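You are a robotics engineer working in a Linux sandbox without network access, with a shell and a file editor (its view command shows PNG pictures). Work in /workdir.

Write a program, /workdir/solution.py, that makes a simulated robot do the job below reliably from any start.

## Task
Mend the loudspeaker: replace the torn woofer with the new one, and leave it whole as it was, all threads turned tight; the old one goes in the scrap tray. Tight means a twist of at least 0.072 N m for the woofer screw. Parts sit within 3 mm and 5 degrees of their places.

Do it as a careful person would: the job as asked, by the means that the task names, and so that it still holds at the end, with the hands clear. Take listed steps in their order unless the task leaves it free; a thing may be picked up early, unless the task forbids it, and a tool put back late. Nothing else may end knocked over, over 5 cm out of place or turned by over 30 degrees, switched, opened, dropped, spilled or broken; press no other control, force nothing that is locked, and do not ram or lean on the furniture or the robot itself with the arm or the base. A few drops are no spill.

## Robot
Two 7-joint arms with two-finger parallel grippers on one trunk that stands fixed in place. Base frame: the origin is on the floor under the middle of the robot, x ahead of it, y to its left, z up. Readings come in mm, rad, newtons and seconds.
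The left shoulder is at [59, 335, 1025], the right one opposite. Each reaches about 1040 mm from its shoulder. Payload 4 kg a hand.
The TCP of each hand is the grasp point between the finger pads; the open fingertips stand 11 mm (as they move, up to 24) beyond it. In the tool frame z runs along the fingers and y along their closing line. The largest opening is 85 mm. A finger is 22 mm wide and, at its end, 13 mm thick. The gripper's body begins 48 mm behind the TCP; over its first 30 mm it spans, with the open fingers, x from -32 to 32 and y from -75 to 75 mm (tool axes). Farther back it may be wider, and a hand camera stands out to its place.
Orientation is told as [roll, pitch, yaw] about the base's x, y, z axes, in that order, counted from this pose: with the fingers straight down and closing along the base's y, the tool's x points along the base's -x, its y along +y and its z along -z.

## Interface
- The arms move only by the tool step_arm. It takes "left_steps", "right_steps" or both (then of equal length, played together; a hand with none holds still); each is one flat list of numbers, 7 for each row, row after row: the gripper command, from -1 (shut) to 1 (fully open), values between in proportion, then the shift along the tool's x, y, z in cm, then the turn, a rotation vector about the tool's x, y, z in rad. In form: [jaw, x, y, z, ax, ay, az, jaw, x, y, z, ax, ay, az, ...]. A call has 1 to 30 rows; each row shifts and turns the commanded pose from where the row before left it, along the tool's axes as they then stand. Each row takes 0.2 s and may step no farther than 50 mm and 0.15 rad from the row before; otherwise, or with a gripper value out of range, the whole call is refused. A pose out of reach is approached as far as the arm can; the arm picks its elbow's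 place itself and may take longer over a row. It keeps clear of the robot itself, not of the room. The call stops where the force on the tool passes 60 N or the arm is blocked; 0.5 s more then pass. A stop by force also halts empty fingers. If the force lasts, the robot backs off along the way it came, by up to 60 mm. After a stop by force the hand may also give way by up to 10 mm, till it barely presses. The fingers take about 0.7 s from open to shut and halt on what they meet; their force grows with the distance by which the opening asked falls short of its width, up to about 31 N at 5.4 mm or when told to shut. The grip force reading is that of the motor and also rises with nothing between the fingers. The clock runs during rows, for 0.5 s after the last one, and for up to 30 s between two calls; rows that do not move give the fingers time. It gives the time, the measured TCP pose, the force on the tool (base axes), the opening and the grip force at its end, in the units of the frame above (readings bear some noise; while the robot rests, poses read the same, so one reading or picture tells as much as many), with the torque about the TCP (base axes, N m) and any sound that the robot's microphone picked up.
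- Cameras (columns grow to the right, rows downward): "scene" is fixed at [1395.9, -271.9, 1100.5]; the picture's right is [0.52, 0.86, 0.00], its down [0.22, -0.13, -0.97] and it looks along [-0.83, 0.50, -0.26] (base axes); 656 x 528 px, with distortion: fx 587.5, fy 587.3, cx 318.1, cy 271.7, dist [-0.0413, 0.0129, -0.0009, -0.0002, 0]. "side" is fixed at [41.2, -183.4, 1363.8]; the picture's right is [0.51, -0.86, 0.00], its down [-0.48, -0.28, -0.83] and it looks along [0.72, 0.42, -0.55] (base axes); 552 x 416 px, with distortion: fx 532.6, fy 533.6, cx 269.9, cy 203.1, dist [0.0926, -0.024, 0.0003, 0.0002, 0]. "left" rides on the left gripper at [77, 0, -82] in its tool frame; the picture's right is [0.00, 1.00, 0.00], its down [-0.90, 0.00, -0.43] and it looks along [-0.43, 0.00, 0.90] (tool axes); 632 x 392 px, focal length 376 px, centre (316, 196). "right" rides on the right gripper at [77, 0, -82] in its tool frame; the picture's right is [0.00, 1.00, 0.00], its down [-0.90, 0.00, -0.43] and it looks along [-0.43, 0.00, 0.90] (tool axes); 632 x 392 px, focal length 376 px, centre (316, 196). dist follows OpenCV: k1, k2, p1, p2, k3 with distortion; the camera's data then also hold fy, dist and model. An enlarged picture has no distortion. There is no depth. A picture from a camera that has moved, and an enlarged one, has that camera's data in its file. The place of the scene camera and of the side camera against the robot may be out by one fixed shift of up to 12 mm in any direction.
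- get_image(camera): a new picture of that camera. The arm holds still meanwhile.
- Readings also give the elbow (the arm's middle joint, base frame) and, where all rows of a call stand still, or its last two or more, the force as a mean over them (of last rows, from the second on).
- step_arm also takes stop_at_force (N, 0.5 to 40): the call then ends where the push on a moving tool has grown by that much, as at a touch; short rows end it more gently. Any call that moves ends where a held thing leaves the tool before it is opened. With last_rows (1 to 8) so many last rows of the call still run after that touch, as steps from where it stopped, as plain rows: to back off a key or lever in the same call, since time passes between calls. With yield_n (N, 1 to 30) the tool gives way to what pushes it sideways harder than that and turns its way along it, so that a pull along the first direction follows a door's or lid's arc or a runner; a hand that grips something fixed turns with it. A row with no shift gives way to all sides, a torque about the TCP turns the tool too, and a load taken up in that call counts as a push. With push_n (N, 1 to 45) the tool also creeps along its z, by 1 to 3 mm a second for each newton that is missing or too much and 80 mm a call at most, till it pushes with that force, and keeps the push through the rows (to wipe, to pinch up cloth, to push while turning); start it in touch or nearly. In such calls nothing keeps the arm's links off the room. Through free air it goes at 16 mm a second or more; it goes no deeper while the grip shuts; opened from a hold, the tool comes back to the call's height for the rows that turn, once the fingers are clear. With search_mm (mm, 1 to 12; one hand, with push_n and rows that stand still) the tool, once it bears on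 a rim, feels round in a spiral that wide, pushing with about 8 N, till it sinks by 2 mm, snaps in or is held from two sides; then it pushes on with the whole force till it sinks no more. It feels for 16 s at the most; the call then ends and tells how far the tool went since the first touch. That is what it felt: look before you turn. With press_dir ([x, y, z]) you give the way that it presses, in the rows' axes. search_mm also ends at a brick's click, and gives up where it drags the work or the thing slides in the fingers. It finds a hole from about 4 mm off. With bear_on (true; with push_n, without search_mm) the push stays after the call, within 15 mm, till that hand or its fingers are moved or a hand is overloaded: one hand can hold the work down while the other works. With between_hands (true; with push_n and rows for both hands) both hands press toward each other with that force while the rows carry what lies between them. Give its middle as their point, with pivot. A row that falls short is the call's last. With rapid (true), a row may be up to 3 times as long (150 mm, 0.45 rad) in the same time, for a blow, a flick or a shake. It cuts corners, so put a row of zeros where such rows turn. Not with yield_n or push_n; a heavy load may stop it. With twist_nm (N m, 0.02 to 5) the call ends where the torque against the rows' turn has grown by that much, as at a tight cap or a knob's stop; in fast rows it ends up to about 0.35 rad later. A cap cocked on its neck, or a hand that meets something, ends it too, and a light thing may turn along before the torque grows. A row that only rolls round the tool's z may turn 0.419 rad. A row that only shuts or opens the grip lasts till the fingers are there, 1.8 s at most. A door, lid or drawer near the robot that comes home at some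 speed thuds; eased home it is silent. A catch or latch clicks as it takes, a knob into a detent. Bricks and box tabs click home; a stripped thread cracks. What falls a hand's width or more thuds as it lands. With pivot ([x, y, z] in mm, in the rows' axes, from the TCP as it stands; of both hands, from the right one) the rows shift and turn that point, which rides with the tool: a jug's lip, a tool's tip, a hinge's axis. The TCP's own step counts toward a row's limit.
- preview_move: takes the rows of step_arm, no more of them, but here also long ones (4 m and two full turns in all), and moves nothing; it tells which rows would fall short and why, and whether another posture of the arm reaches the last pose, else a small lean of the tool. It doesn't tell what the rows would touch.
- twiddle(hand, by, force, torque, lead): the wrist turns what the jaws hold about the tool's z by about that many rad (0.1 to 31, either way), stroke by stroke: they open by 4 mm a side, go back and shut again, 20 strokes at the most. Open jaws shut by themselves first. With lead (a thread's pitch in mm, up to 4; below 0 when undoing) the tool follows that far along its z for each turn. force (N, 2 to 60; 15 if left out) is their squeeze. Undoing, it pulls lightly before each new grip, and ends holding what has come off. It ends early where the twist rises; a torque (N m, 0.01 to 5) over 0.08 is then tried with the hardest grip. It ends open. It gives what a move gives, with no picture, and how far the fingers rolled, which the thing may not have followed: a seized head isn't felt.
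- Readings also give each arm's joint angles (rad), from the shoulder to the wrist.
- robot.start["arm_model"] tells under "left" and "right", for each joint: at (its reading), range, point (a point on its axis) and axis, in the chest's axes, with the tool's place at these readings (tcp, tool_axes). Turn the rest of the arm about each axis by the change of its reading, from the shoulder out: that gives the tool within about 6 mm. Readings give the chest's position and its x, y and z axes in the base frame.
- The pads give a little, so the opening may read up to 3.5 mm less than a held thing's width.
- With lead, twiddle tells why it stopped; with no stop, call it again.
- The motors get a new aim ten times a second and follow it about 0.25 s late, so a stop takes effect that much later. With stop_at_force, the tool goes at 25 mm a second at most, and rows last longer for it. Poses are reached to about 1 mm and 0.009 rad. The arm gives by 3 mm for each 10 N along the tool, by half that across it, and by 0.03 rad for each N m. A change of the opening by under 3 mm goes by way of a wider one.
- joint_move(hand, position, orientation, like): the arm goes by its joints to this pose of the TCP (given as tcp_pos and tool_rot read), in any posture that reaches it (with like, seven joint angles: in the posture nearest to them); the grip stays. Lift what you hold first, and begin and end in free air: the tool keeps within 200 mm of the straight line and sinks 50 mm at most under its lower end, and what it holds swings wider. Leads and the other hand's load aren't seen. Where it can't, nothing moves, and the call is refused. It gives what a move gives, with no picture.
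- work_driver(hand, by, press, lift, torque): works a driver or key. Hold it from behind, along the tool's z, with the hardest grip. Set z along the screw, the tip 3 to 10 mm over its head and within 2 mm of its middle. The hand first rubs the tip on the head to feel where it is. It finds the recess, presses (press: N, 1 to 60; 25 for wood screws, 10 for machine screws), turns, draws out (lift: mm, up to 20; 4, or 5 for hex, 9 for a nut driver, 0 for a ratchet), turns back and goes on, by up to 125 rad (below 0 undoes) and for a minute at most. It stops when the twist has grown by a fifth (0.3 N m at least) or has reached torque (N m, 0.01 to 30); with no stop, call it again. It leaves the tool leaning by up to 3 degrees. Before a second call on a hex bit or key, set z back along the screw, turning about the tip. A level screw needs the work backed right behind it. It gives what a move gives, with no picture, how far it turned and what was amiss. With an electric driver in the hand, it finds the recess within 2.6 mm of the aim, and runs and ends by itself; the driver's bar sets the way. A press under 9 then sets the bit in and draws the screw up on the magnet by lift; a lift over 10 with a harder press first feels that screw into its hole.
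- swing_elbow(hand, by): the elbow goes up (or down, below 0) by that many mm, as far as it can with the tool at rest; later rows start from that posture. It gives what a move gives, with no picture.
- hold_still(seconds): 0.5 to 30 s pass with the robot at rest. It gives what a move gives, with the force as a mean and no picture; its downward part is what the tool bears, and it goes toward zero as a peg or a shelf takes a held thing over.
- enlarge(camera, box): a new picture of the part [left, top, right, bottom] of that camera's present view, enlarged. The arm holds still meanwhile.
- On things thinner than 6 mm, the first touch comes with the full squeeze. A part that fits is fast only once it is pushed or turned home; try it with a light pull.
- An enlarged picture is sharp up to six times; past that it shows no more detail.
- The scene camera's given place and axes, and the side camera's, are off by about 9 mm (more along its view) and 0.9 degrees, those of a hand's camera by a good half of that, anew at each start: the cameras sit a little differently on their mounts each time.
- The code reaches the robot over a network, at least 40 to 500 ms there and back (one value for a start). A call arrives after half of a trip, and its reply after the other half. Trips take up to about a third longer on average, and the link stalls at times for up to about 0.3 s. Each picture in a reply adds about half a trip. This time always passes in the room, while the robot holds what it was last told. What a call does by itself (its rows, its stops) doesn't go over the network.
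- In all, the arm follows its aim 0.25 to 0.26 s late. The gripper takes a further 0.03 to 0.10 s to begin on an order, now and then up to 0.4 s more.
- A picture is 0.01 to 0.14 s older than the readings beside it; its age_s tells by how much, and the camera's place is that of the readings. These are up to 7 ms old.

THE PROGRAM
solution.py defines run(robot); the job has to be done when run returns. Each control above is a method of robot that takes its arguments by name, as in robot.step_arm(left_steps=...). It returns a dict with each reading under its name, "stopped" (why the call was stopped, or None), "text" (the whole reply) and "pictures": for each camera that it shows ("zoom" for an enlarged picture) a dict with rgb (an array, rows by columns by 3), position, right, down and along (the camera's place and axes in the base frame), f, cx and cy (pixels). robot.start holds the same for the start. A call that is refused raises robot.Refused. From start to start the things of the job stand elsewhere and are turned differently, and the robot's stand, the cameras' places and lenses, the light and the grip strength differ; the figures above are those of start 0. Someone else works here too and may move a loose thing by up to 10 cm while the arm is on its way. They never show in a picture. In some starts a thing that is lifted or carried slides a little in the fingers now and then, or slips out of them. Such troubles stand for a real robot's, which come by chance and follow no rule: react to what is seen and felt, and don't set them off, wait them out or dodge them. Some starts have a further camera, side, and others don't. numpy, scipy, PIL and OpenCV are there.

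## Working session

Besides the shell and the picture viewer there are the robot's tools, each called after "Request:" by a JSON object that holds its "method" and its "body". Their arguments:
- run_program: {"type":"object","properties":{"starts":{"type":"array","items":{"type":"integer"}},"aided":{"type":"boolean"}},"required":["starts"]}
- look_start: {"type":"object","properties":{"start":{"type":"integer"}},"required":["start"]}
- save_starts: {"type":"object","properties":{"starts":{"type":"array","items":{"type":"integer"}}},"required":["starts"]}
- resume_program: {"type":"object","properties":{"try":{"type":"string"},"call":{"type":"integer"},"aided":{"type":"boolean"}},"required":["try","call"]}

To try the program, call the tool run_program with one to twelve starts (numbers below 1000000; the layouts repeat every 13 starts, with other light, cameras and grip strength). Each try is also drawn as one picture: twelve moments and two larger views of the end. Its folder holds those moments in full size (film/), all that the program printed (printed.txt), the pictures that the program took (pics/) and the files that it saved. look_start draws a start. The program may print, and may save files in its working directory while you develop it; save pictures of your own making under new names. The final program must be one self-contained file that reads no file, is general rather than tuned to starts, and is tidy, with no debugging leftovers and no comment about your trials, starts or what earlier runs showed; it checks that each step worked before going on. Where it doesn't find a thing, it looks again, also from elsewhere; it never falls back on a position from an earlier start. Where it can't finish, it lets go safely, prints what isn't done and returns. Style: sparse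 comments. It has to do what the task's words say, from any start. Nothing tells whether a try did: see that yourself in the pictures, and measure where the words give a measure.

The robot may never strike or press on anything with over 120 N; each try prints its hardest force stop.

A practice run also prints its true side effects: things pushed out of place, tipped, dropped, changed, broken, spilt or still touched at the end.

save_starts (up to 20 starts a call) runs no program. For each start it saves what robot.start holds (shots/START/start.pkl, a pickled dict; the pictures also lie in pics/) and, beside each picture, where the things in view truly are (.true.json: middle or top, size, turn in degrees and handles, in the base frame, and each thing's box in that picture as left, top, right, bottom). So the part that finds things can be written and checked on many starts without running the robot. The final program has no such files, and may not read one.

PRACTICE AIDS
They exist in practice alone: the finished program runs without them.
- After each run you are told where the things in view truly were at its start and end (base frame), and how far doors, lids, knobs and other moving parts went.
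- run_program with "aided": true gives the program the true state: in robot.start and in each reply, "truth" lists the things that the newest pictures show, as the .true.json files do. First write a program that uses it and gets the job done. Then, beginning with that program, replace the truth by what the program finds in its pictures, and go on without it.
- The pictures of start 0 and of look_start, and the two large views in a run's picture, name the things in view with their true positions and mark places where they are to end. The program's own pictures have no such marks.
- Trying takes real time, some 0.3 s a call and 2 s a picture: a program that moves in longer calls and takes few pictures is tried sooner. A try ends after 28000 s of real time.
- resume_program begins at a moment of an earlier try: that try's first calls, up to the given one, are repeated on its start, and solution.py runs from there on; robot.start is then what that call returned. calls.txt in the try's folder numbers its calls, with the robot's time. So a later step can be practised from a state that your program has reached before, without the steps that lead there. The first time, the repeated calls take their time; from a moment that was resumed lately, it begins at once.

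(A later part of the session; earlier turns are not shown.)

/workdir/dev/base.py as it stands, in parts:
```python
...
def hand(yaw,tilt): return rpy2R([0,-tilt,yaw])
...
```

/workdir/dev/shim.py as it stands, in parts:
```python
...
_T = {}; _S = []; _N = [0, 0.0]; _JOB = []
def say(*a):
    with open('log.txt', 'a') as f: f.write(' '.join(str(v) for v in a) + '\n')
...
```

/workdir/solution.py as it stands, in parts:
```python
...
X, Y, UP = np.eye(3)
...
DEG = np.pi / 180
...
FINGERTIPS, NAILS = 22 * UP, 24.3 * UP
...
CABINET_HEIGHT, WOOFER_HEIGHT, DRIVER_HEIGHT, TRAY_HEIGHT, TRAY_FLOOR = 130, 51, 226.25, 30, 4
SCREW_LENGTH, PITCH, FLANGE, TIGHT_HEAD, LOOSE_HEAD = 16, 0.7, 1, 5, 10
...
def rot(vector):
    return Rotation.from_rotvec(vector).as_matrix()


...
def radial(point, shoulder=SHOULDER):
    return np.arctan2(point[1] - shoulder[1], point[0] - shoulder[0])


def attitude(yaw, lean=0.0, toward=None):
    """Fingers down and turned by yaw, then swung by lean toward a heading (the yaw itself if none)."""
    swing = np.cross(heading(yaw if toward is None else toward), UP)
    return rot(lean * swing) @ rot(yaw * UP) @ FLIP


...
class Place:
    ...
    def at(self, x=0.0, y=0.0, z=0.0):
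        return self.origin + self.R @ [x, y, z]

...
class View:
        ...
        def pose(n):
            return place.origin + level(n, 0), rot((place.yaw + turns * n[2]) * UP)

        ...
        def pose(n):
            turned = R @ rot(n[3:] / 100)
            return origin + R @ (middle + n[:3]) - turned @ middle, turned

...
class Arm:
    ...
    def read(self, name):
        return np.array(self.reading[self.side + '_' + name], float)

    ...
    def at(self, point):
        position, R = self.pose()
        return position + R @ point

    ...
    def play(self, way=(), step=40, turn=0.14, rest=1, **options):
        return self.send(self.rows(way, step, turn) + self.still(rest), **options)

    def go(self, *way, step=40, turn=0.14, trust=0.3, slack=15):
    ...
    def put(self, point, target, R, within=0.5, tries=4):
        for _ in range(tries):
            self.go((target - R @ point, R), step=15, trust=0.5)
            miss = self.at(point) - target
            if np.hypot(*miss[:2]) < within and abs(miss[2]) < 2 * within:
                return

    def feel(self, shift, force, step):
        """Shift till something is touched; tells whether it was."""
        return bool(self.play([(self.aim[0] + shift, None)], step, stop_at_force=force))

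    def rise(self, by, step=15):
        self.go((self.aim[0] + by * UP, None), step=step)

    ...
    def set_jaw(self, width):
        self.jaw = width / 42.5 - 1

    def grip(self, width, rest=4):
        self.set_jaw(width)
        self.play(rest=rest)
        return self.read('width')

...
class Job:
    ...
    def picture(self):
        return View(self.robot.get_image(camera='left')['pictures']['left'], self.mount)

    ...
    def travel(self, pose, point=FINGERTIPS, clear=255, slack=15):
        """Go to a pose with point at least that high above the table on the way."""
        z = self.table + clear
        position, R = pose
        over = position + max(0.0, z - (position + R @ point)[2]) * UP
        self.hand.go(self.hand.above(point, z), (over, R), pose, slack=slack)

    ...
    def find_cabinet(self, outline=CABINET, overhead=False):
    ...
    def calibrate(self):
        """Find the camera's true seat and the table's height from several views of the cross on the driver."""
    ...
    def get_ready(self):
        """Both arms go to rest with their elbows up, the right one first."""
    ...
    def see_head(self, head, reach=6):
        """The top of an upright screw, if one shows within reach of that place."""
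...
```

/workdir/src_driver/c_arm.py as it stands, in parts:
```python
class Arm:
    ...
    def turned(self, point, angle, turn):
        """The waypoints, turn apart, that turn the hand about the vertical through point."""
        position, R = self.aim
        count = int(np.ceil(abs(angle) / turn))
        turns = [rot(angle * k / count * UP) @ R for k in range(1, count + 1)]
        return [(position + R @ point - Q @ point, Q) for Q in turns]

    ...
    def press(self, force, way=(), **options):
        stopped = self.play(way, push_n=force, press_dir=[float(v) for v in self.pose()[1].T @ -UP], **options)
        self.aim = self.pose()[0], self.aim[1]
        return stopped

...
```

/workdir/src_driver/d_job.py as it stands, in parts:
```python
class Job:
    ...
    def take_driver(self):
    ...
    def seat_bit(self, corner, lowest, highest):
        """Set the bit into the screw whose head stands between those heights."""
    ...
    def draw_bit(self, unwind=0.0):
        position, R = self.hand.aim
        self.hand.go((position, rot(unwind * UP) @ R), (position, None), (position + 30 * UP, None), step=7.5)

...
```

```bash
cd /workdir && grep -l twist_nm runs/*/log.txt runs/*/printed.txt 2>/dev/null | head -20; grep -E "tighten" runs/026_start55/log.txt | head -40 | cut -c1-200
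```

```text
runs/021_start0/log.txt
runs/024_start28/log.txt
runs/024_start29/log.txt
runs/024_start30/log.txt
runs/024_start32/log.txt
runs/025_start34/log.txt
runs/025_start35/log.txt
runs/025_start44/log.txt
runs/026_start46/log.txt
runs/026_start48/log.txt
runs/026_start49/log.txt
runs/026_start51/log.txt
runs/026_start52/log.txt
runs/026_start53/log.txt
runs/026_start55/log.txt
runs/026_start56/log.txt
runs/030_start0/log.txt
runs/030_start67/log.txt
runs/030_start68/log.txt
runs/030_start71/log.txt
  375 579 tighten/seat_bit/find_cabinet l 11  [ 625.8  -11.  1124.1] F [ 0.   0.3 -3.8] Tz 0.02 w 42.0 
  376 get_image tighten/seat_bit/find_cabinet
  377 581 tighten/seat_bit l 7  [ 641.3  141.1 1100.3] F [-0.4 -1.1 -3.1] Tz 0.01 w 42.0 
  378 get_image tighten/seat_bit
  379 583 tighten/seat_bit l 2  [ 641.9  140.8 1091.6] F [ 0.4  0.8 -3.9] Tz 0.0 w 42.0 
  380 585 tighten/seat_bit l 7 {'push_n': 3} [ 641.7  140.9 1085.2] F [0.2 0.7 1.2] Tz 0.02 w 42.0 
  381 587 tighten l 8 {'push_n': 12} [ 641.3  140.8 1082.9] F [-0.2  0.8  8.6] Tz 0.04 w 42.0 
  382 592 tighten l 30 {'push_n': 10, 'twist_nm': 0.13} [ 641.3  140.3 1079.5] F [-0.3 -0.8  0. ] Tz 0.05 w 42.0 !! ['TWIST stopped in row 24 ']
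  383 594 tighten l 10 {'push_n': 4, 'twist_nm': 0.13} [ 641.6  140.9 1079.6] F [-0.1 -0.1 -1.8] Tz 0.15 w 42.0 !! ['TWIST stopped in row 4 (']
  384 596 tighten/draw_bit l 7  [ 640.7  141.1 1108.5] F [ 0.2  0.2 -3.5] Tz 0.02 w 42.0 
  385 598 tighten/seat_bit/find_cabinet l 7  [ 622.8  -12.  1123.1] F [ 0.   0.  -2.4] Tz 0.0 w 42.0 
  386 get_image tighten/seat_bit/find_cabinet
  387 601 tighten/seat_bit l 7  [ 719.9   63.1 1099.2] F [-0.9  0.1 -3.9] Tz 0.01 w 42.0 
  388 get_image tighten/seat_bit
  389 602 tighten/seat_bit l 2  [ 720.1   61.6 1091.8] F [ 0.4 -0.3 -4. ] Tz -0.01 w 42.0 
  390 603 tighten/seat_bit l 2  [ 719.4   62.1 1091.2] F [-0.2 -0.1 -2.5] Tz 0.0 w 42.0 
  391 605 tighten/seat_bit l 7 {'push_n': 3} [ 719.3   62.4 1085.1] F [ 1.5 -0.1  0.6] Tz -0.01 w 42.0 
  392 608 tighten l 8 {'push_n': 12} [ 719.    62.4 1083.3] F [0.  0.1 8.1] Tz -0.02 w 42.0 
  393 613 tighten l 30 {'push_n': 10, 'twist_nm': 0.13} [ 719.1   62.1 1079.8] F [ 0.1 -0.5 -0.4] Tz 0.04 w 42.0 !! ['TWIST stopped in row 25 ']
  394 615 tighten l 10 {'push_n': 4, 'twist_nm': 0.13} [ 718.7   62.5 1079.8] F [ 0.1  1.  -1.5] Tz 0.2 w 42.0 !! ['TWIST stopped in row 4 (']
  395 617 tighten/draw_bit l 7  [ 718.3   62.9 1109.2] F [ 0.4  0.3 -3.1] Tz -0.03 w 42.0 
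  396 619 tighten/seat_bit/find_cabinet l 7  [ 623.7  -13.  1121.3] F [ 0.2 -0.4 -3.5] Tz 0.0 w 42.0 
  397 get_image tighten/seat_bit/find_cabinet
  398 622 tighten/seat_bit l 8  [ 720.5  141.  1097.9] F [ 0.6  0.  -3.6] Tz 0.0 w 42.0 
  399 get_image tighten/seat_bit
  400 623 tighten/seat_bit l 2  [ 719.7  139.6 1091.4] F [ 0.3  0.6 -3.4] Tz -0.05 w 42.0 
  401 625 tighten/seat_bit l 7 {'push_n': 3} [ 719.3  139.6 1084.1] F [0.4 0.7 2.4] Tz -0.02 w 42.0 
  402 628 tighten l 8 {'push_n': 12} [ 719.1  139.9 1082.7] F [-0.2  0.5  7.7] Tz 0.01 w 42.0 
  403 632 tighten l 30 {'push_n': 10, 'twist_nm': 0.13} [ 719.4  139.8 1079.4] F [-0.2 -0.3 -0.5] Tz 0.07 w 42.0 !! ['TWIST stopped in row 22 ']
  404 634 tighten l 10 {'push_n': 4, 'twist_nm': 0.13} [ 719.2  140.3 1079.3] F [ 0.3 -0.1 -0.4] Tz 0.18 w 42.0 !! ['TWIST stopped in row 4 (']
  405 636 tighten/draw_bit l 7  [ 718.6  140.  1109.2] F [-0.5  0.2 -3.4] Tz 0.02 w 42.0 
  406 639 tighten/seat_bit/find_cabinet l 8  [ 620.8  -14.5 1121.8] F [ 0.1  0.1 -2.5] Tz -0.02 w 42.0 
  407 get_image tighten/seat_bit/find_cabinet
  408 641 tighten/seat_bit l 6  [ 642.1   65.1 1101.3] F [-0.4  0.4 -3.5] Tz -0.01 w 42.0 
  409 get_image tighten/seat_bit
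  410 642 tighten/seat_bit l 2  [ 641.    63.2 1091. ] F [-0.9 -0.1 -2.5] Tz 0.02 w 42.0 
  411 644 tighten/seat_bit l 7 {'push_n': 3} [ 641.5   63.2 1085.2] F [-0.2  0.2  1.6] Tz -0.02 w 42.0 
  412 647 tighten l 8 {'push_n': 12} [ 640.7   63.4 1083.4] F [-0.2  0.3  7.6] Tz 0.02 w 42.0 
  413 652 tighten l 30 {'push_n': 10, 'twist_nm': 0.13} [ 641.4   62.8 1079.4] F [ 0.8 -0.4 -0.1] Tz 0.04 w 42.0 !! ['TWIST stopped in row 25 ']
  414 654 tighten l 10 {'push_n': 4, 'twist_nm': 0.13} [ 641.1   63.2 1079.4] F [-0.2 -0.2 -1.8] Tz 0.19 w 42.0 !! ['TWIST stopped in row 4 (']
```

```bash
cd /workdir && cat > dev/x2.py <<'E'

def mend(s):
    s.get_ready(); s.calibrate(); s.find_cabinet(); hand = s.hand
    NAILS = 24.3 * UP
    def scr(head, note=''):
        s.picture(); t = min(_S, key=lambda t: np.linalg.norm(t['centre'] - head)); say('# SCREW', note, t['centre'], t['yaw'], 'cab', _T['spare loudspeaker']['yaw'])
    def straddle(corner, width=18):
        s.find_cabinet()
        head = s.cabinet.at(*corner, TIGHT_HEAD); R = attitude(radial(head) + 1.2)
        hand.set_jaw(width)
        s.travel((head + 14 * UP - R @ FINGERTIPS, R), clear=CABINET_HEIGHT + 45)
        head = s.see_head(head); scr(head, 'start')
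        hand.put(NAILS, head + (-1.5 if width > 10 else 2.5) * UP, R)
        hand.feel(-5 * UP, 2, 0.7)
        return head
    def tw(head, **kw):
        hand.reading = s.robot.twiddle(hand='left', force=60, **kw); hand.aim = hand.pose(); hand.set_jaw(hand.read('width')); scr(head, (kw, hand.reading['fingers rolled'], hand.reading['stopped'], 'stopped' in hand.reading['text']))
    def out():
        hand.grip(20, 2); hand.rise(15); p = hand.aim[0]; hand.go((p + 20 * UP, attitude(radial(p) + 1.2, 10 * DEG, radial(p))))
    head = straddle((-39, -39))
    tw(head, by=-2.0, torque=0.3, lead=-0.1)
    for T in (0.05, 0.065, 0.08, 0.09, 0.1, 0.12, 0.3):
        tw(head, by=2.5 if T == 0.05 else 1.0, torque=T, lead=0.1)
    out()
    head = straddle((-39, -39), 0)
    for F in (25, 44):
        hand.press(F, rest=5)
        p, R = hand.aim
        hand.press(F, [(p, R @ rot(0.5 * UP))], turn=0.05); scr(head, ('pressed', F, hand.read('force'), hand.read('torque')))
    hand.rise(10); out()
    s.take_driver()
    corner = (39, 39)
    s.seat_bit(corner, TIGHT_HEAD, TIGHT_HEAD); head = s.cabinet.at(*corner)
    scr(head, 'seated')
    def step(a):
        hand.press(4, hand.turned(s.tip, a, 0.03), rest=1)
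        t = [hand.read('torque')[2]]
        for k in range(5): hand.play(rest=1); t.append(hand.read('torque')[2])
        scr(head, 'step %.2f torque %.3f' % (a, np.mean(t)))
    for k in range(12): step(-0.06)
    for k in range(14): step(0.1)
    for k in range(16): step(-0.08)
    s.draw_bit(0.05)
Job.mend = mend
E
cat src_driver/[a-z]_*.py dev/shim.py dev/x2.py > solution.py; python -c "import runpy; runpy.run_path('solution.py')"
```

```text
(no output)
```

Request:
{"method": "run_program", "body": {"starts": [33,58,0], "aided": true}}

```text
start 33: the program crashed; ended at 170 s after 60 calls; force stops 0; side effects: none; picture: runs/031_start33/film.png
truly, at the start (base frame, mm): spare loudspeaker middle [628.0, 111.0, 806.0], turned -5.0 degrees; new woofer middle [397.0, 51.0, 773.0], turned -85.0 degrees; woofer screw middle [583.0, 35.0, 867.0], turned -5.0 degrees; woofer screw middle [589.0, 113.0, 867.0], turned -5.0 degrees; woofer screw middle [660.0, 29.0, 867.0], turned -5.0 degrees; woofer screw middle [667.0, 107.0, 867.0], turned -5.0 degrees; torn woofer middle [625.0, 71.0, 853.0], turned -5.0 degrees; scrap tray top [835.0, 75.0, 744.0], turned 0.0 degrees; electric cross screwdriver middle [362.0, 248.0, 899.0], turned -14.0 degrees; cross screwdriver middle [443.0, 227.0, 841.0], turned -14.0 degrees; way bar (green end pushed in: it drives in; red: o middle [363.0, 252.0, 848.0], slid to -5.0 (shut -5.0, open 5.0); electric cross screwdriver shaft middle [362.0, 247.0, 795.0], turned to -0.0 degrees (shut 0.0, open 360.0); tool block middle [403.0, 237.0, 775.0], turned -14.0 degrees; leaflet middle [762.0, 408.0, 873.0], turned -7.0 degrees
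truly, at the end (base frame, mm): spare loudspeaker middle [628.0, 111.0, 806.0], turned -5.0 degrees; new woofer middle [397.0, 51.0, 773.0], turned -85.0 degrees; woofer screw middle [583.0, 35.0, 867.0], turned -18.0 degrees; woofer screw middle [589.0, 113.0, 867.0], turned -5.0 degrees; woofer screw middle [660.0, 29.0, 867.0], turned -5.0 degrees; woofer screw middle [667.0, 107.0, 867.0], turned -5.0 degrees; torn woofer middle [625.0, 71.0, 853.0], turned -5.0 degrees; scrap tray top [835.0, 75.0, 744.0], turned 0.0 degrees; cross screwdriver middle [443.0, 227.0, 841.0], turned -14.0 degrees; tool block middle [403.0, 237.0, 775.0], turned -14.0 degrees; scrap tray middle [835.0, 75.0, 755.0], turned 0.0 degrees; electric cross screwdriver middle [362.0, 248.0, 899.0], turned -14.0 degrees; way bar (green end pushed in: it drives in; red: o middle [363.0, 252.0, 848.0], slid to -5.0 (shut -5.0, open 5.0); electric cross screwdriver shaft middle [362.0, 247.0, 795.0], turned to -0.0 degrees (shut 0.0, open 360.0); screw stand middle [837.0, 228.0, 746.0], turned -7.0 degrees; leaflet middle [762.0, 408.0, 873.0], turned -7.0 degrees
truly, parts that move: way bar (green end pushed in: it drives in; red: o slides from -5 (shut) to 5 (open) mm: -5 at the start, -5 to -5 on the way, -5 at the end; electric cross screwdriver shaft turns from 0 (shut) to 360 (open) degrees: -0 at the start, -0 to -0 on the way, -0 at the end
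Traceback (most recent call last):
  File "solution.py", line 1030, in run
    try: _run(Spy(robot))
         ~~~~^^^^^^^^^^^^
  File "solution.py", line 947, in run
    job.mend()
    ~~~~~~~~^^
  File "solution.py", line 1056, in mend
    head = straddle((-39, -39), 0)
  File "solution.py", line 1043, in straddle
    head = s.see_head(head); scr(head, 'start')
                             ~~~^^^^^^^^^^^^^^^
  File "solution.py", line 1037, in scr
    s.picture(); t = min(_S, key=lambda t: np.linalg.norm(t['centre'] - head)); say('# SCREW', note, t['centre'], t['yaw'], 'cab', _T['spare loudspeaker']['yaw'])
                     ~~~^^^^^^^^^^^^^^^^^^^^^^^^^^^^^^^^^^^^^^^^^^^^^^^^^^^^^^
  File "solution.py", line 1037, in <lambda>
    s.picture(); t = min(_S, key=lambda t: np.linalg.norm(t['centre'] - head)); say('# SCREW', note, t['centre'], t['yaw'], 'cab', _T['spare loudspeaker']['yaw'])
                                                          ~~~~~~~~~~~~^~~~~~
TypeError: unsupported operand type(s) for -: 'list' and 'NoneType'

start 58: the program crashed; ended at 194 s after 59 calls; force stops 0; side effects: none; picture: runs/031_start58/film.png
truly, at the start (base frame, mm): spare loudspeaker middle [639.0, 80.0, 806.0], turned 0.0 degrees; new woofer middle [441.0, 21.0, 773.0], turned -177.0 degrees; woofer screw middle [600.0, 1.0, 867.0], turned 0.0 degrees; woofer screw middle [600.0, 79.0, 867.0], turned 0.0 degrees; woofer screw middle [678.0, 1.0, 867.0], turned 0.0 degrees; woofer screw middle [678.0, 79.0, 867.0], turned 0.0 degrees; torn woofer middle [639.0, 40.0, 853.0], turned 0.0 degrees; scrap tray top [835.0, 25.0, 744.0], turned 0.0 degrees; electric cross screwdriver middle [379.0, 214.0, 899.0], turned -16.0 degrees; cross screwdriver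 middle [459.0, 191.0, 841.0], turned -16.0 degrees; way bar (green end pushed in: it drives in; red: o middle [380.0, 219.0, 848.0], slid to -5.0 (shut -5.0, open 5.0); electric cross screwdriver shaft middle [378.0, 214.0, 795.0], turned to -0.0 degrees (shut 0.0, open 360.0); tool block middle [419.0, 202.0, 775.0], turned -16.0 degrees; leaflet middle [731.0, 419.0, 873.0], turned -9.0 degrees
truly, at the end (base frame, mm): spare loudspeaker middle [639.0, 80.0, 806.0], turned 0.0 degrees; new woofer middle [441.0, 21.0, 773.0], turned -177.0 degrees; woofer screw middle [600.0, 1.0, 867.0], turned -12.0 degrees; woofer screw middle [600.0, 79.0, 867.0], turned 0.0 degrees; woofer screw middle [678.0, 1.0, 867.0], turned 0.0 degrees; torn woofer middle [639.0, 40.0, 853.0], turned 0.0 degrees; scrap tray top [835.0, 25.0, 744.0], turned 0.0 degrees; cross screwdriver middle [459.0, 191.0, 841.0], turned -16.0 degrees; scrap tray middle [835.0, 25.0, 755.0], turned 0.0 degrees; tool block middle [419.0, 202.0, 775.0], turned -16.0 degrees; electric cross screwdriver middle [379.0, 214.0, 899.0], turned -16.0 degrees; way bar (green end pushed in: it drives in; red: o middle [380.0, 219.0, 848.0], slid to -5.0 (shut -5.0, open 5.0); electric cross screwdriver shaft middle [378.0, 214.0, 795.0], turned to -0.0 degrees (shut 0.0, open 360.0); screw stand middle [828.0, 234.0, 746.0], turned 18.0 degrees; leaflet middle [731.0, 419.0, 873.0], turned -9.0 degrees
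truly, parts that move: way bar (green end pushed in: it drives in; red: o slides from -5 (shut) to 5 (open) mm: -5 at the start, -5 to -5 on the way, -5 at the end; electric cross screwdriver shaft turns from 0 (shut) to 360 (open) degrees: -0 at the start, -0 to -0 on the way, -0 at the end
Traceback (most recent call last):
  File "solution.py", line 1030, in run
    try: _run(Spy(robot))
         ~~~~^^^^^^^^^^^^
  File "solution.py", line 947, in run
    job.mend()
    ~~~~~~~~^^
  File "solution.py", line 1056, in mend
    head = straddle((-39, -39), 0)
  File "solution.py", line 1043, in straddle
    head = s.see_head(head); scr(head, 'start')
                             ~~~^^^^^^^^^^^^^^^
  File "solution.py", line 1037, in scr
    s.picture(); t = min(_S, key=lambda t: np.linalg.norm(t['centre'] - head)); say('# SCREW', note, t['centre'], t['yaw'], 'cab', _T['spare loudspeaker']['yaw'])
                     ~~~^^^^^^^^^^^^^^^^^^^^^^^^^^^^^^^^^^^^^^^^^^^^^^^^^^^^^^
  File "solution.py", line 1037, in <lambda>
    s.picture(); t = min(_S, key=lambda t: np.linalg.norm(t['centre'] - head)); say('# SCREW', note, t['centre'], t['yaw'], 'cab', _T['spare loudspeaker']['yaw'])
                                                          ~~~~~~~~~~~~^~~~~~
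TypeError: unsupported operand type(s) for -: 'list' and 'NoneType'

start 0: the program crashed; ended at 178 s after 60 calls; force stops 0; side effects: none; picture: runs/031_start0/film.png
truly, at the start (base frame, mm): spare loudspeaker middle [666.0, 184.0, 806.0], turned 2.0 degrees; new woofer middle [462.0, 99.0, 773.0], turned -99.0 degrees; woofer screw middle [630.0, 104.0, 867.0], turned 2.0 degrees; woofer screw middle [627.0, 182.0, 867.0], turned 2.0 degrees; woofer screw middle [708.0, 106.0, 867.0], turned 2.0 degrees; woofer screw middle [705.0, 184.0, 867.0], turned 2.0 degrees; torn woofer middle [667.0, 144.0, 853.0], turned 2.0 degrees; scrap tray top [885.0, 125.0, 744.0], turned 0.0 degrees; electric cross screwdriver middle [426.0, 289.0, 899.0], turned -8.0 degrees; cross screwdriver middle [509.0, 276.0, 841.0], turned -8.0 degrees; way bar (green end pushed in: it drives in; red: o middle [427.0, 293.0, 848.0], slid to -5.0 (shut -5.0, open 5.0); electric cross screwdriver shaft middle [426.0, 288.0, 795.0], turned to -0.0 degrees (shut 0.0, open 360.0); tool block middle [468.0, 282.0, 775.0], turned -8.0 degrees
truly, at the end (base frame, mm): spare loudspeaker middle [666.0, 184.0, 806.0], turned 2.0 degrees; new woofer middle [462.0, 99.0, 773.0], turned -99.0 degrees; woofer screw middle [629.0, 104.0, 867.0], turned -19.0 degrees; woofer screw middle [627.0, 182.0, 867.0], turned 2.0 degrees; woofer screw middle [707.0, 106.0, 867.0], turned 2.0 degrees; woofer screw middle [705.0, 184.0, 867.0], turned 2.0 degrees; torn woofer middle [667.0, 144.0, 853.0], turned 2.0 degrees; scrap tray top [885.0, 125.0, 744.0], turned 0.0 degrees; cross screwdriver middle [509.0, 276.0, 841.0], turned -8.0 degrees; electric cross screwdriver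 middle [426.0, 289.0, 899.0], turned -8.0 degrees; tool block middle [468.0, 282.0, 775.0], turned -8.0 degrees; way bar (green end pushed in: it drives in; red: o middle [427.0, 293.0, 848.0], slid to -5.0 (shut -5.0, open 5.0); electric cross screwdriver shaft middle [426.0, 288.0, 795.0], turned to -0.0 degrees (shut 0.0, open 360.0); scrap tray middle [885.0, 125.0, 755.0], turned 0.0 degrees; screw stand middle [831.0, 318.0, 746.0], turned 5.0 degrees; leaflet middle [777.0, 476.0, 873.0], turned 5.0 degrees
truly, parts that move: way bar (green end pushed in: it drives in; red: o slides from -5 (shut) to 5 (open) mm: -5 at the start, -5 to -5 on the way, -5 at the end; electric cross screwdriver shaft turns from 0 (shut) to 360 (open) degrees: -0 at the start, -0 to -0 on the way, -0 at the end
Traceback (most recent call last):
  File "solution.py", line 1030, in run
    try: _run(Spy(robot))
         ~~~~^^^^^^^^^^^^
  File "solution.py", line 947, in run
    job.mend()
    ~~~~~~~~^^
  File "solution.py", line 1056, in mend
    head = straddle((-39, -39), 0)
  File "solution.py", line 1043, in straddle
    head = s.see_head(head); scr(head, 'start')
                             ~~~^^^^^^^^^^^^^^^
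  File "solution.py", line 1037, in scr
    s.picture(); t = min(_S, key=lambda t: np.linalg.norm(t['centre'] - head)); say('# SCREW', note, t['centre'], t['yaw'], 'cab', _T['spare loudspeaker']['yaw'])
                     ~~~^^^^^^^^^^^^^^^^^^^^^^^^^^^^^^^^^^^^^^^^^^^^^^^^^^^^^^
  File "solution.py", line 1037, in <lambda>
    s.picture(); t = min(_S, key=lambda t: np.linalg.norm(t['centre'] - head)); say('# SCREW', note, t['centre'], t['yaw'], 'cab', _T['spare loudspeaker']['yaw'])
                                                          ~~~~~~~~~~~~^~~~~~
TypeError: unsupported operand type(s) for -: 'list' and 'NoneType'
```

```bash
cd /workdir && for r in 33 58 0; do echo == $r; grep "# SCREW" runs/031_start$r/log.txt | cut -c1-170; done; python - <<'E'
s=open('/workdir/dev/x2.py').read()
s=s.replace("hand.set_jaw(width)","hand.set_jaw(18)").replace("scr(head, 'start')\n","scr(head, 'start'); hand.grip(width, 1)\n")
s=s.replace("""    tw(head, by=-2.0, torque=0.3, lead=-0.1)
    for T in (0.05, 0.065, 0.08, 0.09, 0.1, 0.12, 0.3):
        tw(head, by=2.5 if T == 0.05 else 1.0, torque=T, lead=0.1)
    out()
    head = straddle((-39, -39), 0)
""","").replace("head = straddle((-39, -39))","head = straddle((-39, -39), 0)")
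open('/workdir/dev/x2.py','w').write(s)
E
cat src_driver/[a-z]_*.py dev/shim.py dev/x2.py > solution.py; python -c "import runpy; runpy.run_path('solution.py')"
```

```text
== 33
# SCREW start [583.0, 35.0, 867.0] -5.0 cab -5.0
# SCREW ({'by': -2.0, 'torque': 0.3, 'lead': -0.1}, -2.007, None, False) [583.0, 35.0, 867.0] 110.0 cab -5.0
# SCREW ({'by': 2.5, 'torque': 0.05, 'lead': 0.1}, 1.92, 'the twist at the wrist rose to the torque asked for', True) [583.0, 35.0, 867.0] -12.0 cab -5.0
# SCREW ({'by': 1.0, 'torque': 0.065, 'lead': 0.1}, 0.401, 'the twist at the wrist rose to the torque asked for', True) [583.0, 35.0, 867.0] -15.0 cab -5.0
# SCREW ({'by': 1.0, 'torque': 0.08, 'lead': 0.1}, 0.995, None, False) [583.0, 35.0, 867.0] -17.0 cab -5.0
# SCREW ({'by': 1.0, 'torque': 0.09, 'lead': 0.1}, 0.995, None, False) [583.0, 35.0, 867.0] -17.0 cab -5.0
# SCREW ({'by': 1.0, 'torque': 0.1, 'lead': 0.1}, 0.995, None, False) [583.0, 35.0, 867.0] -18.0 cab -5.0
# SCREW ({'by': 1.0, 'torque': 0.12, 'lead': 0.1}, 0.995, None, False) [583.0, 35.0, 867.0] -18.0 cab -5.0
# SCREW ({'by': 1.0, 'torque': 0.3, 'lead': 0.1}, 0.995, None, False) [583.0, 35.0, 867.0] -18.0 cab -5.0
    s.picture(); t = min(_S, key=lambda t: np.linalg.norm(t['centre'] - head)); say('# SCREW', note, t['centre'], t['yaw'], 'cab', _T['spare loudspeaker']['yaw'])
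    s.picture(); t = min(_S, key=lambda t: np.linalg.norm(t['centre'] - head)); say('# SCREW', note, t['centre'], t['yaw'], 'cab', _T['spare loudspeaker']['yaw'])
== 58
# SCREW start [600.0, 1.0, 867.0] 0.0 cab 0.0
# SCREW ({'by': -2.0, 'torque': 0.3, 'lead': -0.1}, -2.007, None, False) [600.0, 1.0, 867.0] 116.0 cab 0.0
# SCREW ({'by': 2.5, 'torque': 0.05, 'lead': 0.1}, 1.92, 'the twist at the wrist rose to the torque asked for', True) [600.0, 1.0, 867.0] -6.0 cab 0.0
# SCREW ({'by': 1.0, 'torque': 0.065, 'lead': 0.1}, 0.367, 'the twist at the wrist rose to the torque asked for', True) [600.0, 1.0, 867.0] -10.0 cab 0.0
# SCREW ({'by': 1.0, 'torque': 0.08, 'lead': 0.1}, 0.995, None, False) [600.0, 1.0, 867.0] -10.0 cab 0.0
# SCREW ({'by': 1.0, 'torque': 0.09, 'lead': 0.1}, 0.995, None, False) [600.0, 1.0, 867.0] -11.0 cab 0.0
# SCREW ({'by': 1.0, 'torque': 0.1, 'lead': 0.1}, 0.995, None, False) [600.0, 1.0, 867.0] -11.0 cab 0.0
# SCREW ({'by': 1.0, 'torque': 0.12, 'lead': 0.1}, 0.995, None, False) [600.0, 1.0, 867.0] -12.0 cab 0.0
# SCREW ({'by': 1.0, 'torque': 0.3, 'lead': 0.1}, 0.995, None, False) [600.0, 1.0, 867.0] -12.0 cab 0.0
    s.picture(); t = min(_S, key=lambda t: np.linalg.norm(t['centre'] - head)); say('# SCREW', note, t['centre'], t['yaw'], 'cab', _T['spare loudspeaker']['yaw'])
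    s.picture(); t = min(_S, key=lambda t: np.linalg.norm(t['centre'] - head)); say('# SCREW', note, t['centre'], t['yaw'], 'cab', _T['spare loudspeaker']['yaw'])
== 0
# SCREW start [630.0, 104.0, 867.0] 2.0 cab 2.0
# SCREW ({'by': -2.0, 'torque': 0.3, 'lead': -0.1}, -2.007, None, False) [630.0, 104.0, 867.0] 116.0 cab 2.0
# SCREW ({'by': 2.5, 'torque': 0.05, 'lead': 0.1}, 2.025, 'the twist at the wrist rose to the torque asked for', True) [630.0, 104.0, 867.0] -3.0 cab 2.0
# SCREW ({'by': 1.0, 'torque': 0.065, 'lead': 0.1}, 0.035, 'the twist at the wrist rose to the torque asked for', True) [630.0, 104.0, 867.0] -3.0 cab 2.0
# SCREW ({'by': 1.0, 'torque': 0.08, 'lead': 0.1}, 0.855, 'the twist at the wrist rose to the torque asked for', True) [630.0, 104.0, 867.0] -14.0 cab 2.0
# SCREW ({'by': 1.0, 'torque': 0.09, 'lead': 0.1}, 0.995, None, False) [630.0, 104.0, 867.0] -16.0 cab 2.0
# SCREW ({'by': 1.0, 'torque': 0.1, 'lead': 0.1}, 0.995, None, False) [630.0, 104.0, 867.0] -18.0 cab 2.0
# SCREW ({'by': 1.0, 'torque': 0.12, 'lead': 0.1}, 0.995, None, False) [630.0, 104.0, 867.0] -18.0 cab 2.0
# SCREW ({'by': 1.0, 'torque': 0.3, 'lead': 0.1}, 0.995, None, False) [629.0, 104.0, 867.0] -19.0 cab 2.0
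    s.picture(); t = min(_S, key=lambda t: np.linalg.norm(t['centre'] - head)); say('# SCREW', note, t['centre'], t['yaw'], 'cab', _T['spare loudspeaker']['yaw'])
    s.picture(); t = min(_S, key=lambda t: np.linalg.norm(t['centre'] - head)); say('# SCREW', note, t['centre'], t['yaw'], 'cab', _T['spare loudspeaker']['yaw'])
```

Request:
{"method": "run_program", "body": {"starts": [33,0], "aided": true}}

```text
start 33: the program ran to its end; ended at 368 s after 360 calls; force stops 0; side effects: speaker tools power is still touched; picture: runs/032_start33/film.png
truly, at the start (base frame, mm): spare loudspeaker middle [628.0, 111.0, 806.0], turned -5.0 degrees; new woofer middle [397.0, 51.0, 773.0], turned -85.0 degrees; woofer screw middle [583.0, 35.0, 867.0], turned -5.0 degrees; woofer screw middle [589.0, 113.0, 867.0], turned -5.0 degrees; woofer screw middle [660.0, 29.0, 867.0], turned -5.0 degrees; woofer screw middle [667.0, 107.0, 867.0], turned -5.0 degrees; torn woofer middle [625.0, 71.0, 853.0], turned -5.0 degrees; scrap tray top [835.0, 75.0, 744.0], turned 0.0 degrees; electric cross screwdriver middle [362.0, 248.0, 899.0], turned -14.0 degrees; cross screwdriver middle [443.0, 227.0, 841.0], turned -14.0 degrees; way bar (green end pushed in: it drives in; red: o middle [363.0, 252.0, 848.0], slid to -5.0 (shut -5.0, open 5.0); electric cross screwdriver shaft middle [362.0, 247.0, 795.0], turned to -0.0 degrees (shut 0.0, open 360.0); tool block middle [403.0, 237.0, 775.0], turned -14.0 degrees; leaflet middle [762.0, 408.0, 873.0], turned -7.0 degrees
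truly, at the end (base frame, mm): spare loudspeaker middle [628.0, 111.0, 806.0], turned -5.0 degrees; new woofer middle [397.0, 51.0, 773.0], turned -85.0 degrees; woofer screw middle [583.0, 35.0, 867.0], turned -16.0 degrees; woofer screw middle [589.0, 113.0, 867.0], turned -5.0 degrees; woofer screw middle [661.0, 29.0, 867.0], turned -5.0 degrees; woofer screw middle [667.0, 106.0, 867.0], turned 61.0 degrees; torn woofer middle [625.0, 71.0, 853.0], turned -5.0 degrees; scrap tray top [835.0, 75.0, 744.0], turned 0.0 degrees; electric cross screwdriver middle [667.0, 106.0, 1054.0], turned 162.0 degrees; way bar (green end pushed in: it drives in; red: o middle [666.0, 101.0, 1003.0], slid to -5.0 (shut -5.0, open 5.0); electric cross screwdriver shaft middle [667.0, 106.0, 950.0], turned to 81.6 degrees (shut 0.0, open 360.0); cross screwdriver middle [443.0, 228.0, 841.0], turned -14.0 degrees; scrap tray middle [835.0, 75.0, 755.0], turned 0.0 degrees; screw stand middle [837.0, 228.0, 746.0], turned -7.0 degrees; leaflet middle [762.0, 408.0, 873.0], turned -7.0 degrees; tool block middle [403.0, 237.0, 775.0], turned -14.0 degrees
truly, parts that move: way bar (green end pushed in: it drives in; red: o slides from -5 (shut) to 5 (open) mm: -5 at the start, -5 to -5 on the way, -5 at the end; electric cross screwdriver shaft turns from 0 (shut) to 360 (open) degrees: -0 at the start, -0.6 to 81.6 on the way, 81.6 at the end
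done

start 0: the program ran to its end; ended at 348 s after 360 calls; force stops 0; side effects: speaker tools power is still touched; picture: runs/032_start0/film.png
truly, at the start (base frame, mm): spare loudspeaker middle [666.0, 184.0, 806.0], turned 2.0 degrees; new woofer middle [462.0, 99.0, 773.0], turned -99.0 degrees; woofer screw middle [630.0, 104.0, 867.0], turned 2.0 degrees; woofer screw middle [627.0, 182.0, 867.0], turned 2.0 degrees; woofer screw middle [708.0, 106.0, 867.0], turned 2.0 degrees; woofer screw middle [705.0, 184.0, 867.0], turned 2.0 degrees; torn woofer middle [667.0, 144.0, 853.0], turned 2.0 degrees; scrap tray top [885.0, 125.0, 744.0], turned 0.0 degrees; electric cross screwdriver middle [426.0, 289.0, 899.0], turned -8.0 degrees; cross screwdriver middle [509.0, 276.0, 841.0], turned -8.0 degrees; way bar (green end pushed in: it drives in; red: o middle [427.0, 293.0, 848.0], slid to -5.0 (shut -5.0, open 5.0); electric cross screwdriver shaft middle [426.0, 288.0, 795.0], turned to -0.0 degrees (shut 0.0, open 360.0); tool block middle [468.0, 282.0, 775.0], turned -8.0 degrees
truly, at the end (base frame, mm): spare loudspeaker middle [666.0, 184.0, 806.0], turned 2.0 degrees; new woofer middle [462.0, 99.0, 773.0], turned -99.0 degrees; woofer screw middle [630.0, 104.0, 867.0], turned -7.0 degrees; woofer screw middle [627.0, 182.0, 867.0], turned 2.0 degrees; woofer screw middle [708.0, 106.0, 867.0], turned 2.0 degrees; woofer screw middle [705.0, 184.0, 868.0], turned 138.0 degrees; torn woofer middle [668.0, 144.0, 853.0], turned 1.0 degrees; scrap tray top [885.0, 125.0, 744.0], turned 0.0 degrees; electric cross screwdriver middle [704.0, 185.0, 1055.0], turned 170.0 degrees; way bar (green end pushed in: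 it drives in; red: o middle [703.0, 180.0, 1004.0], slid to -5.0 (shut -5.0, open 5.0); electric cross screwdriver shaft middle [704.0, 185.0, 951.0], turned to 512.2 degrees (shut 0.0, open 360.0); cross screwdriver middle [509.0, 278.0, 841.0], turned -8.0 degrees; screw stand middle [831.0, 318.0, 746.0], turned 5.0 degrees; scrap tray middle [885.0, 125.0, 755.0], turned 0.0 degrees; leaflet middle [777.0, 476.0, 873.0], turned 5.0 degrees; tool block middle [468.0, 283.0, 775.0], turned -8.0 degrees
truly, parts that move: way bar (green end pushed in: it drives in; red: o slides from -5 (shut) to 5 (open) mm: -5 at the start, -5 to -5 on the way, -5 at the end; electric cross screwdriver shaft turns from 0 (shut) to 360 (open) degrees: -0 at the start, -0 to 512.2 on the way, 512.2 at the end
done
```

```bash
cd /workdir; for r in 33 0; do echo == $r; grep "# SCREW" runs/032_start$r/log.txt | sed -E 's/\[[0-9., ]*\] ([-0-9.]+) cab.*/ yaw \1/; s/# SCREW //; s/step //; s/torque //' | cut -c1-130 | tr '\n' ';'; echo; done
```

```text
== 33
start  yaw -5.0;('pressed', 25, array([-4.4,  2.5, 23.1]), array([0.07, 0.12, 0.  ]))  yaw -7.0;('pressed', 44, array([-8.8,  4.1, 44.1]), array([0.07, 0.26, 0.  ]))  yaw -16.0;seated  yaw -5.0;-0.06 0.008  yaw -5.0;-0.06 -0.003  yaw -5.0;-0.06 -0.015  yaw -5.0;-0.06 -0.017  yaw -5.0;-0.06 0.005  yaw -5.0;-0.06 -0.012  yaw -5.0;-0.06 0.023  yaw -6.0;-0.06 0.033  yaw -10.0;-0.06 0.027  yaw -12.0;-0.06 0.033  yaw -15.0;-0.06 0.053  yaw -18.0;-0.06 0.052  yaw -22.0;0.10 0.007  yaw -22.0;0.10 -0.032  yaw -21.0;0.10 -0.045  yaw -17.0;0.10 -0.017  yaw -10.0;0.10 -0.023  yaw -4.0;0.10 -0.003  yaw 2.0;0.10 -0.017  yaw 7.0;0.10 -0.013  yaw 13.0;0.10 -0.002  yaw 19.0;0.10 -0.007  yaw 25.0;0.10 -0.013  yaw 30.0;0.10 -0.017  yaw 36.0;0.10 0.003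  yaw 42.0;0.10 -0.005  yaw 48.0;-0.08 -0.003  yaw 43.0;-0.08 0.010  yaw 39.0;-0.08 0.002  yaw 35.0;-0.08 0.015  yaw 30.0;-0.08 -0.003  yaw 26.0;-0.08 -0.002  yaw 21.0;-0.08 0.000  yaw 16.0;-0.08 0.005  yaw 12.0;-0.08 0.013  yaw 8.0;-0.08 0.007  yaw 85.0;-0.08 0.007  yaw 81.0;-0.08 0.003  yaw 76.0;-0.08 -0.013  yaw 72.0;-0.08 0.005  yaw 67.0;-0.08 0.010  yaw 63.0;-0.08 -0.005  yaw 58.0;
== 0
start  yaw 2.0;('pressed', 25, array([-5.2,  2.1, 24.7]), array([0.06, 0.17, 0.01]))  yaw -2.0;('pressed', 44, array([-11.1,   2.6,  44.8]), array([0.16, 0.33, 0.06]))  yaw -8.0;seated  yaw 2.0;-0.06 -0.013  yaw 2.0;-0.06 -0.003  yaw 2.0;-0.06 -0.003  yaw 2.0;-0.06 -0.018  yaw 2.0;-0.06 0.003  yaw 115.0;-0.06 -0.010  yaw 112.0;-0.06 -0.008  yaw 109.0;-0.06 0.002  yaw 105.0;-0.06 0.003  yaw 102.0;-0.06 0.008  yaw 100.0;-0.06 0.002  yaw 97.0;-0.06 0.010  yaw 94.0;0.10 0.003  yaw 99.0;0.10 0.005  yaw 105.0;0.10 -0.008  yaw 110.0;0.10 -0.012  yaw 116.0;0.10 0.012  yaw 121.0;0.10 -0.017  yaw 126.0;0.10 -0.005  yaw 132.0;0.10 0.002  yaw 137.0;0.10 0.007  yaw 142.0;0.10 -0.005  yaw 148.0;0.10 0.010  yaw 154.0;0.10 -0.007  yaw 159.0;0.10 -0.010  yaw 165.0;0.10 -0.008  yaw 171.0;-0.08 -0.017  yaw 166.0;-0.08 -0.005  yaw 163.0;-0.08 -0.008  yaw 158.0;-0.08 -0.003  yaw 153.0;-0.08 -0.008  yaw 149.0;-0.08 0.000  yaw 144.0;-0.08 0.003  yaw 140.0;-0.08 -0.007  yaw 136.0;-0.08 -0.010  yaw 131.0;-0.08 -0.017  yaw 126.0;-0.08 -0.018  yaw 122.0;-0.08 -0.007  yaw 118.0;-0.08 0.002  yaw 113.0;-0.08 0.000  yaw 109.0;-0.08 0.013  yaw 105.0;-0.08 -0.002  yaw 102.0;
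```

```bash
cd /workdir && cat dev/slides.py; for r in 016 024 025 026; do python dev/slides.py $r 2>&1 | cut -c1-260; done | head -120
```

```text
import sys,re,glob,numpy as np
for d in sorted(sum((glob.glob(f'/workdir/runs/{a}*') for a in sys.argv[1:]),[])):
    last=None; out=[]; n=tag=None
    for l in open(d+'/log.txt'):
        m=re.match(r'  (\d+) (\S+) (\S*)',l)
        if m: n,tag=m[1],m[3]
        if l.startswith('# dock'): pass
        if l.startswith('# driver'):
            v=np.array(re.search(r'\[(.*?)\]',l)[1].split(),float)
            if tag=='take_driver': out.append(f'| take {v.round(1)}')
            elif np.linalg.norm(v-last)>1.8: out.append(f'{n}:{tag.split("/")[0]} {(v-last).round(1)}')
            last=v
        if l.startswith('# woofer'):
            v=np.array(re.search(r'moved \[(.*?)\]',l)[1].split(),float)
            if np.linalg.norm(v)>1.3: out.append(f'W{n} {v.round(1)} '+re.search(r'tilt \[.*?\]',l)[0])
        if l.startswith('# head') and 'carry' in tag:
            m=re.match(r'# head \[(.*?)\]',l)
            if not m or np.linalg.norm(np.array(m[1].split(),float))>0.7: out.append(f'S{n} '+re.sub(r'array| +',' ',l[7:-1]))
        if l.startswith('#MOVED'):
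            v=np.array(re.findall(r'\[(.*?)\]',l)[1].split(),float)
            if np.linalg.norm(v)>8 and not ('woofer' in l and abs(v[2])>5): out.append(f'M{n}:{tag} '+l[7:].split('[')[0]+str(v))
        if 'leant' in l or 'thud' in l or 'crack' in l or 'left the tool' in l: out.append(f'!!{n} '+l.split('!!')[1][:70])
    print(d.split('/')[-1],re.sub(' +',' ','  '.join(out)))
016_start13 
016_start14 
016_start15 
016_start16 
016_start17 
016_start18 
016_start19 
016_start20 
016_start21 
016_start22 
016_start24 
016_start25 
024_start27 | take [ 83.8 1.7 189.4] W208 [ 1.2 -0.7 -1. ] tilt [-0.65 1.69] | take [ 86. -4.3 189.1]
024_start28 | take [ 83.8 1.2 188.8] S123 [0.81 0.57] true ( ([ 0.95, 0.91, -0.27]), 0) | take [ 84.4 -2.3 189.5]
024_start29 | take [ 83.5 1.1 189.5] 81:undo [-1.6 -0.5 3.3] 107:stow_driver [-3.6 -0.1 5.6] S146 [1.31 0.48] true ( ([ 0.42, -0.8 , 1.03]), 0) S180 [0.29 0.91] true ( ([-0.52, -1.24, 1.23]), 4) W200 [-0.5 -0. -1.6] tilt [-4.87 3.49] S246 [0.73 0.33] true ( ([
024_start30 | take [ 83.4 1.1 188.7] 72:undo [-0. -0.4 4.7] W224 [ 1. 0.7 -0.9] tilt [-2.3 -4.48] | take [ 85.1 1. 187.9] 391:tighten [-2.1 -0.6 3.8]
024_start31 !!6 ['the left forearm leant on something, up to 26 N', 'stops so far: 1' !!7 ['the left forearm leant on something, up to 7 N', 'stops so far: 1']
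024_start32 | take [ 83. 2.6 189.6] 39:green_shows [-0.6 -2.1 4.5] 42:undo [-2.7 -0.6 4.7] S142 [-0.37 0.77] true ( ([ 0.92, 0.56, -0.98]), 0) S160 [-0.14 0.81] true ( ([-0.07, 0. , -0.68]), 0) W180 [-2. -0. 0.8] tilt [-2.05 0.76] W201 [-1.5 -0.1 0.6] tilt [0.
025_start29 | take [ 83.5 1. 188.8] 44:undo [-3. -0.4 3.8] M187:fit_new_woofer/lift_woofer new woofer [-10. -57. 0.] !!200 ['stopped in row 1 (left hand): the held thing left the tool; the com
025_start33 | take [ 83.9 2. 188.8] 61:undo [ 2.8 -0.3 -1.6] 92:stow_driver [ 2.1 -0.5 -1.4]
025_start34 | take [ 83.9 0.4 189.5] 43:undo [-4.4 -0.5 4.5] S146 [-0.9 -0.16] true ( ([ 0.14, 0.39, -0.41]), 0) S177 [0.86 0.9 ] true ( ([0.3 , 0.51, 1.18]), 0) W225 [ 1. -1. -0.6] tilt [1.18 1.61] W277 [-1. 1.1 0.7] tilt [-0.42 -1.18] S352 [1.44 0.01] true (
025_start35 | take [ 83.8 2.2 189.5] | take [ 84.7 4.1 189.3] 345:tighten [ 1.6 -0. -1.1]
025_start36 | take [ 83.5 1.8 188.6] 42:undo [-6. -1.5 8.2] 87:stow_driver [-11.5 -0.6 15.9]
025_start37 | take [ 84.2 0.4 189.1]
025_start38 | take [ 84.3 1.5 189. ] W200 [ 1. -0.9 -0.5] tilt [1.05 2.15] W244 [-1.1 1. 0.6] tilt [-1.13 -1.55] W247 [ 1.4 -1.2 -0.9] tilt [1.08 2.91] W298 [-1.4 1.3 0.9] tilt [-0.56 -2.41] W301 [ 1.3 -1.1 -1. ] tilt [0.71 2.45] W351 [-0.7 0.9 1.1] tilt [-5.9
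025_start44 | take [ 83.7 0.6 189.4] 80:undo [-0.8 0. 2.7] 87:undo [ 2.1 0.1 -1.2] S119 [-0.7 -0.36] true ( ([ 0.4 , -0.38, -0.74]), 1) | take [ 81.8 -3.2 190.4] 357:tighten [ 1.8 0.8 -1. ] 367:tighten [-3.4 1.5 9.5]
026_start46 | take [ 83.6 1. 189.2] 38:green_shows [-3.7 -0.5 4.3] S120 [-0.55 0.47] true ( ([-0.21, 0.67, 0.01]), 1) S279 [ 0.88 -0.16] true ( ([0.05, 0.15, 0.21]), 0) | take [ 88.2 -0.2 186.4] 336:tighten [ 4.7 0.7 -3.1] 349:set_way [-9. -0.4 8.3]
026_start47 | take [ 83. 0. 188.6] S107 [-0.56 -0.48] true ( ([ 0.13, -0.05, -0.46]), 0) S126 [-0.85 -0.27] true ( ([-0.5 , 0.08, 0.14]), 1) S145 [1.23 0.58] true ( ([ 1.13, -0.19, 0.64]), 0) S295 [-0.66 0.67] true ( ([-0.49, 0.67, 0.04]), 0) | take [ 89.1 0.9
026_start48 | take [ 84.2 1.4 188.8] | take [ 81.5 4.2 190.1]
026_start49 | take [ 85.5 1.4 188.5] 72:undo [-3. -1.2 5.9] | take [ 84.6 0.2 188.3] 390:tighten [-3.7 -0.4 5.4] 402:set_way [-3.8 -0.8 7.3]
026_start50 | take [ 82.8 1.3 189.7] S128 [0.88 0.11] true ( ([ 0.61, 0.08, -0.57]), 1) S148 [-0.54 -0.65] true ( ([-0.34, -0.73, -0.47]), 0) S168 [-0.74 -1.16] true ( ([-0.17, -0.98, -0.67]), 0)
026_start51 | take [ 84.9 1.5 188. ] 131:stow_driver [-1.1 -0.8 1.1] S196 [2.15 0.86] true ( ([1.61, 0.19, 1.31]), 3) S362 [-0.88 -0.56] true ( ([ 0.06, -0.51, -0.3 ]), 0) | take [ 79.7 -0.2 191. ]
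026_start52 | take [ 84.7 1.5 188.2] W205 [1.2 1.2 0.2] tilt [-0.1 -0.38] S286 [0.89 0.28] true ( ([-0.5 , 0.34, 0.83]), 0) | take [ 80.6 3.4 190.6]
026_start53 | take [ 83.8 1.7 188.8] S292 [ 0.82 -0.14] true ( ([-0.09, -0.11, -0.18]), 1) | take [ 81.1 0.2 189.3]
026_start54 | take [ 84. 0.2 189.7] 66:undo [ 1.8 0.3 -1. ] S242 [ 1.6 -0.53] true ( ([ 0.67, -0.32, 0.32]), 1) !!264 ['stopped in row 5 (left hand): the held thing left the tool; the com
026_start55 | take [ 84. 0.9 189.4] S179 [1.3 0.88] true ( ([0.95, 0.14, 0.33]), 1) M247:fit_new_woofer/lift_woofer new woofer [-20. 56. 0.] S325 [1.3 0.6] true ( ([-0.5 , 0.53, 1.03]), 1) | take [ 84.1 2. 189.5]
026_start56 | take [ 84.7 1. 189.3] S227 [ 0.75 -0.4 ] true ( ([-0.29, -0.03, 0.31]), 1) S251 [ 1.07 -0.42] true ( ([-0.06, 0.06, 1.41]), 0) | take [ 84.6 -4.1 189. ] 324:set_way [-6.9 4.1 7.2] 348:tighten [-6.8 0. 6.5] 370:tighten [ 1.9 0.2 -0.9] 372:tighten 
026_start58 | take [ 83.7 1.2 188.5] 44:undo [-4.4 -0.8 8.1] S121 [-0.93 -0.36] true ( ([-0.32, 0.4 , -0.22]), 0) W200 [-1.2 0.1 3.2] tilt [-0.06 -0.73] S291 [-1.5 -0.06] true ( ([ 0.1 , 0.47, -0.82]), 1) | take [ 82.5 0.2 189.7] !!309 ['heard: thud, thud, thu
```

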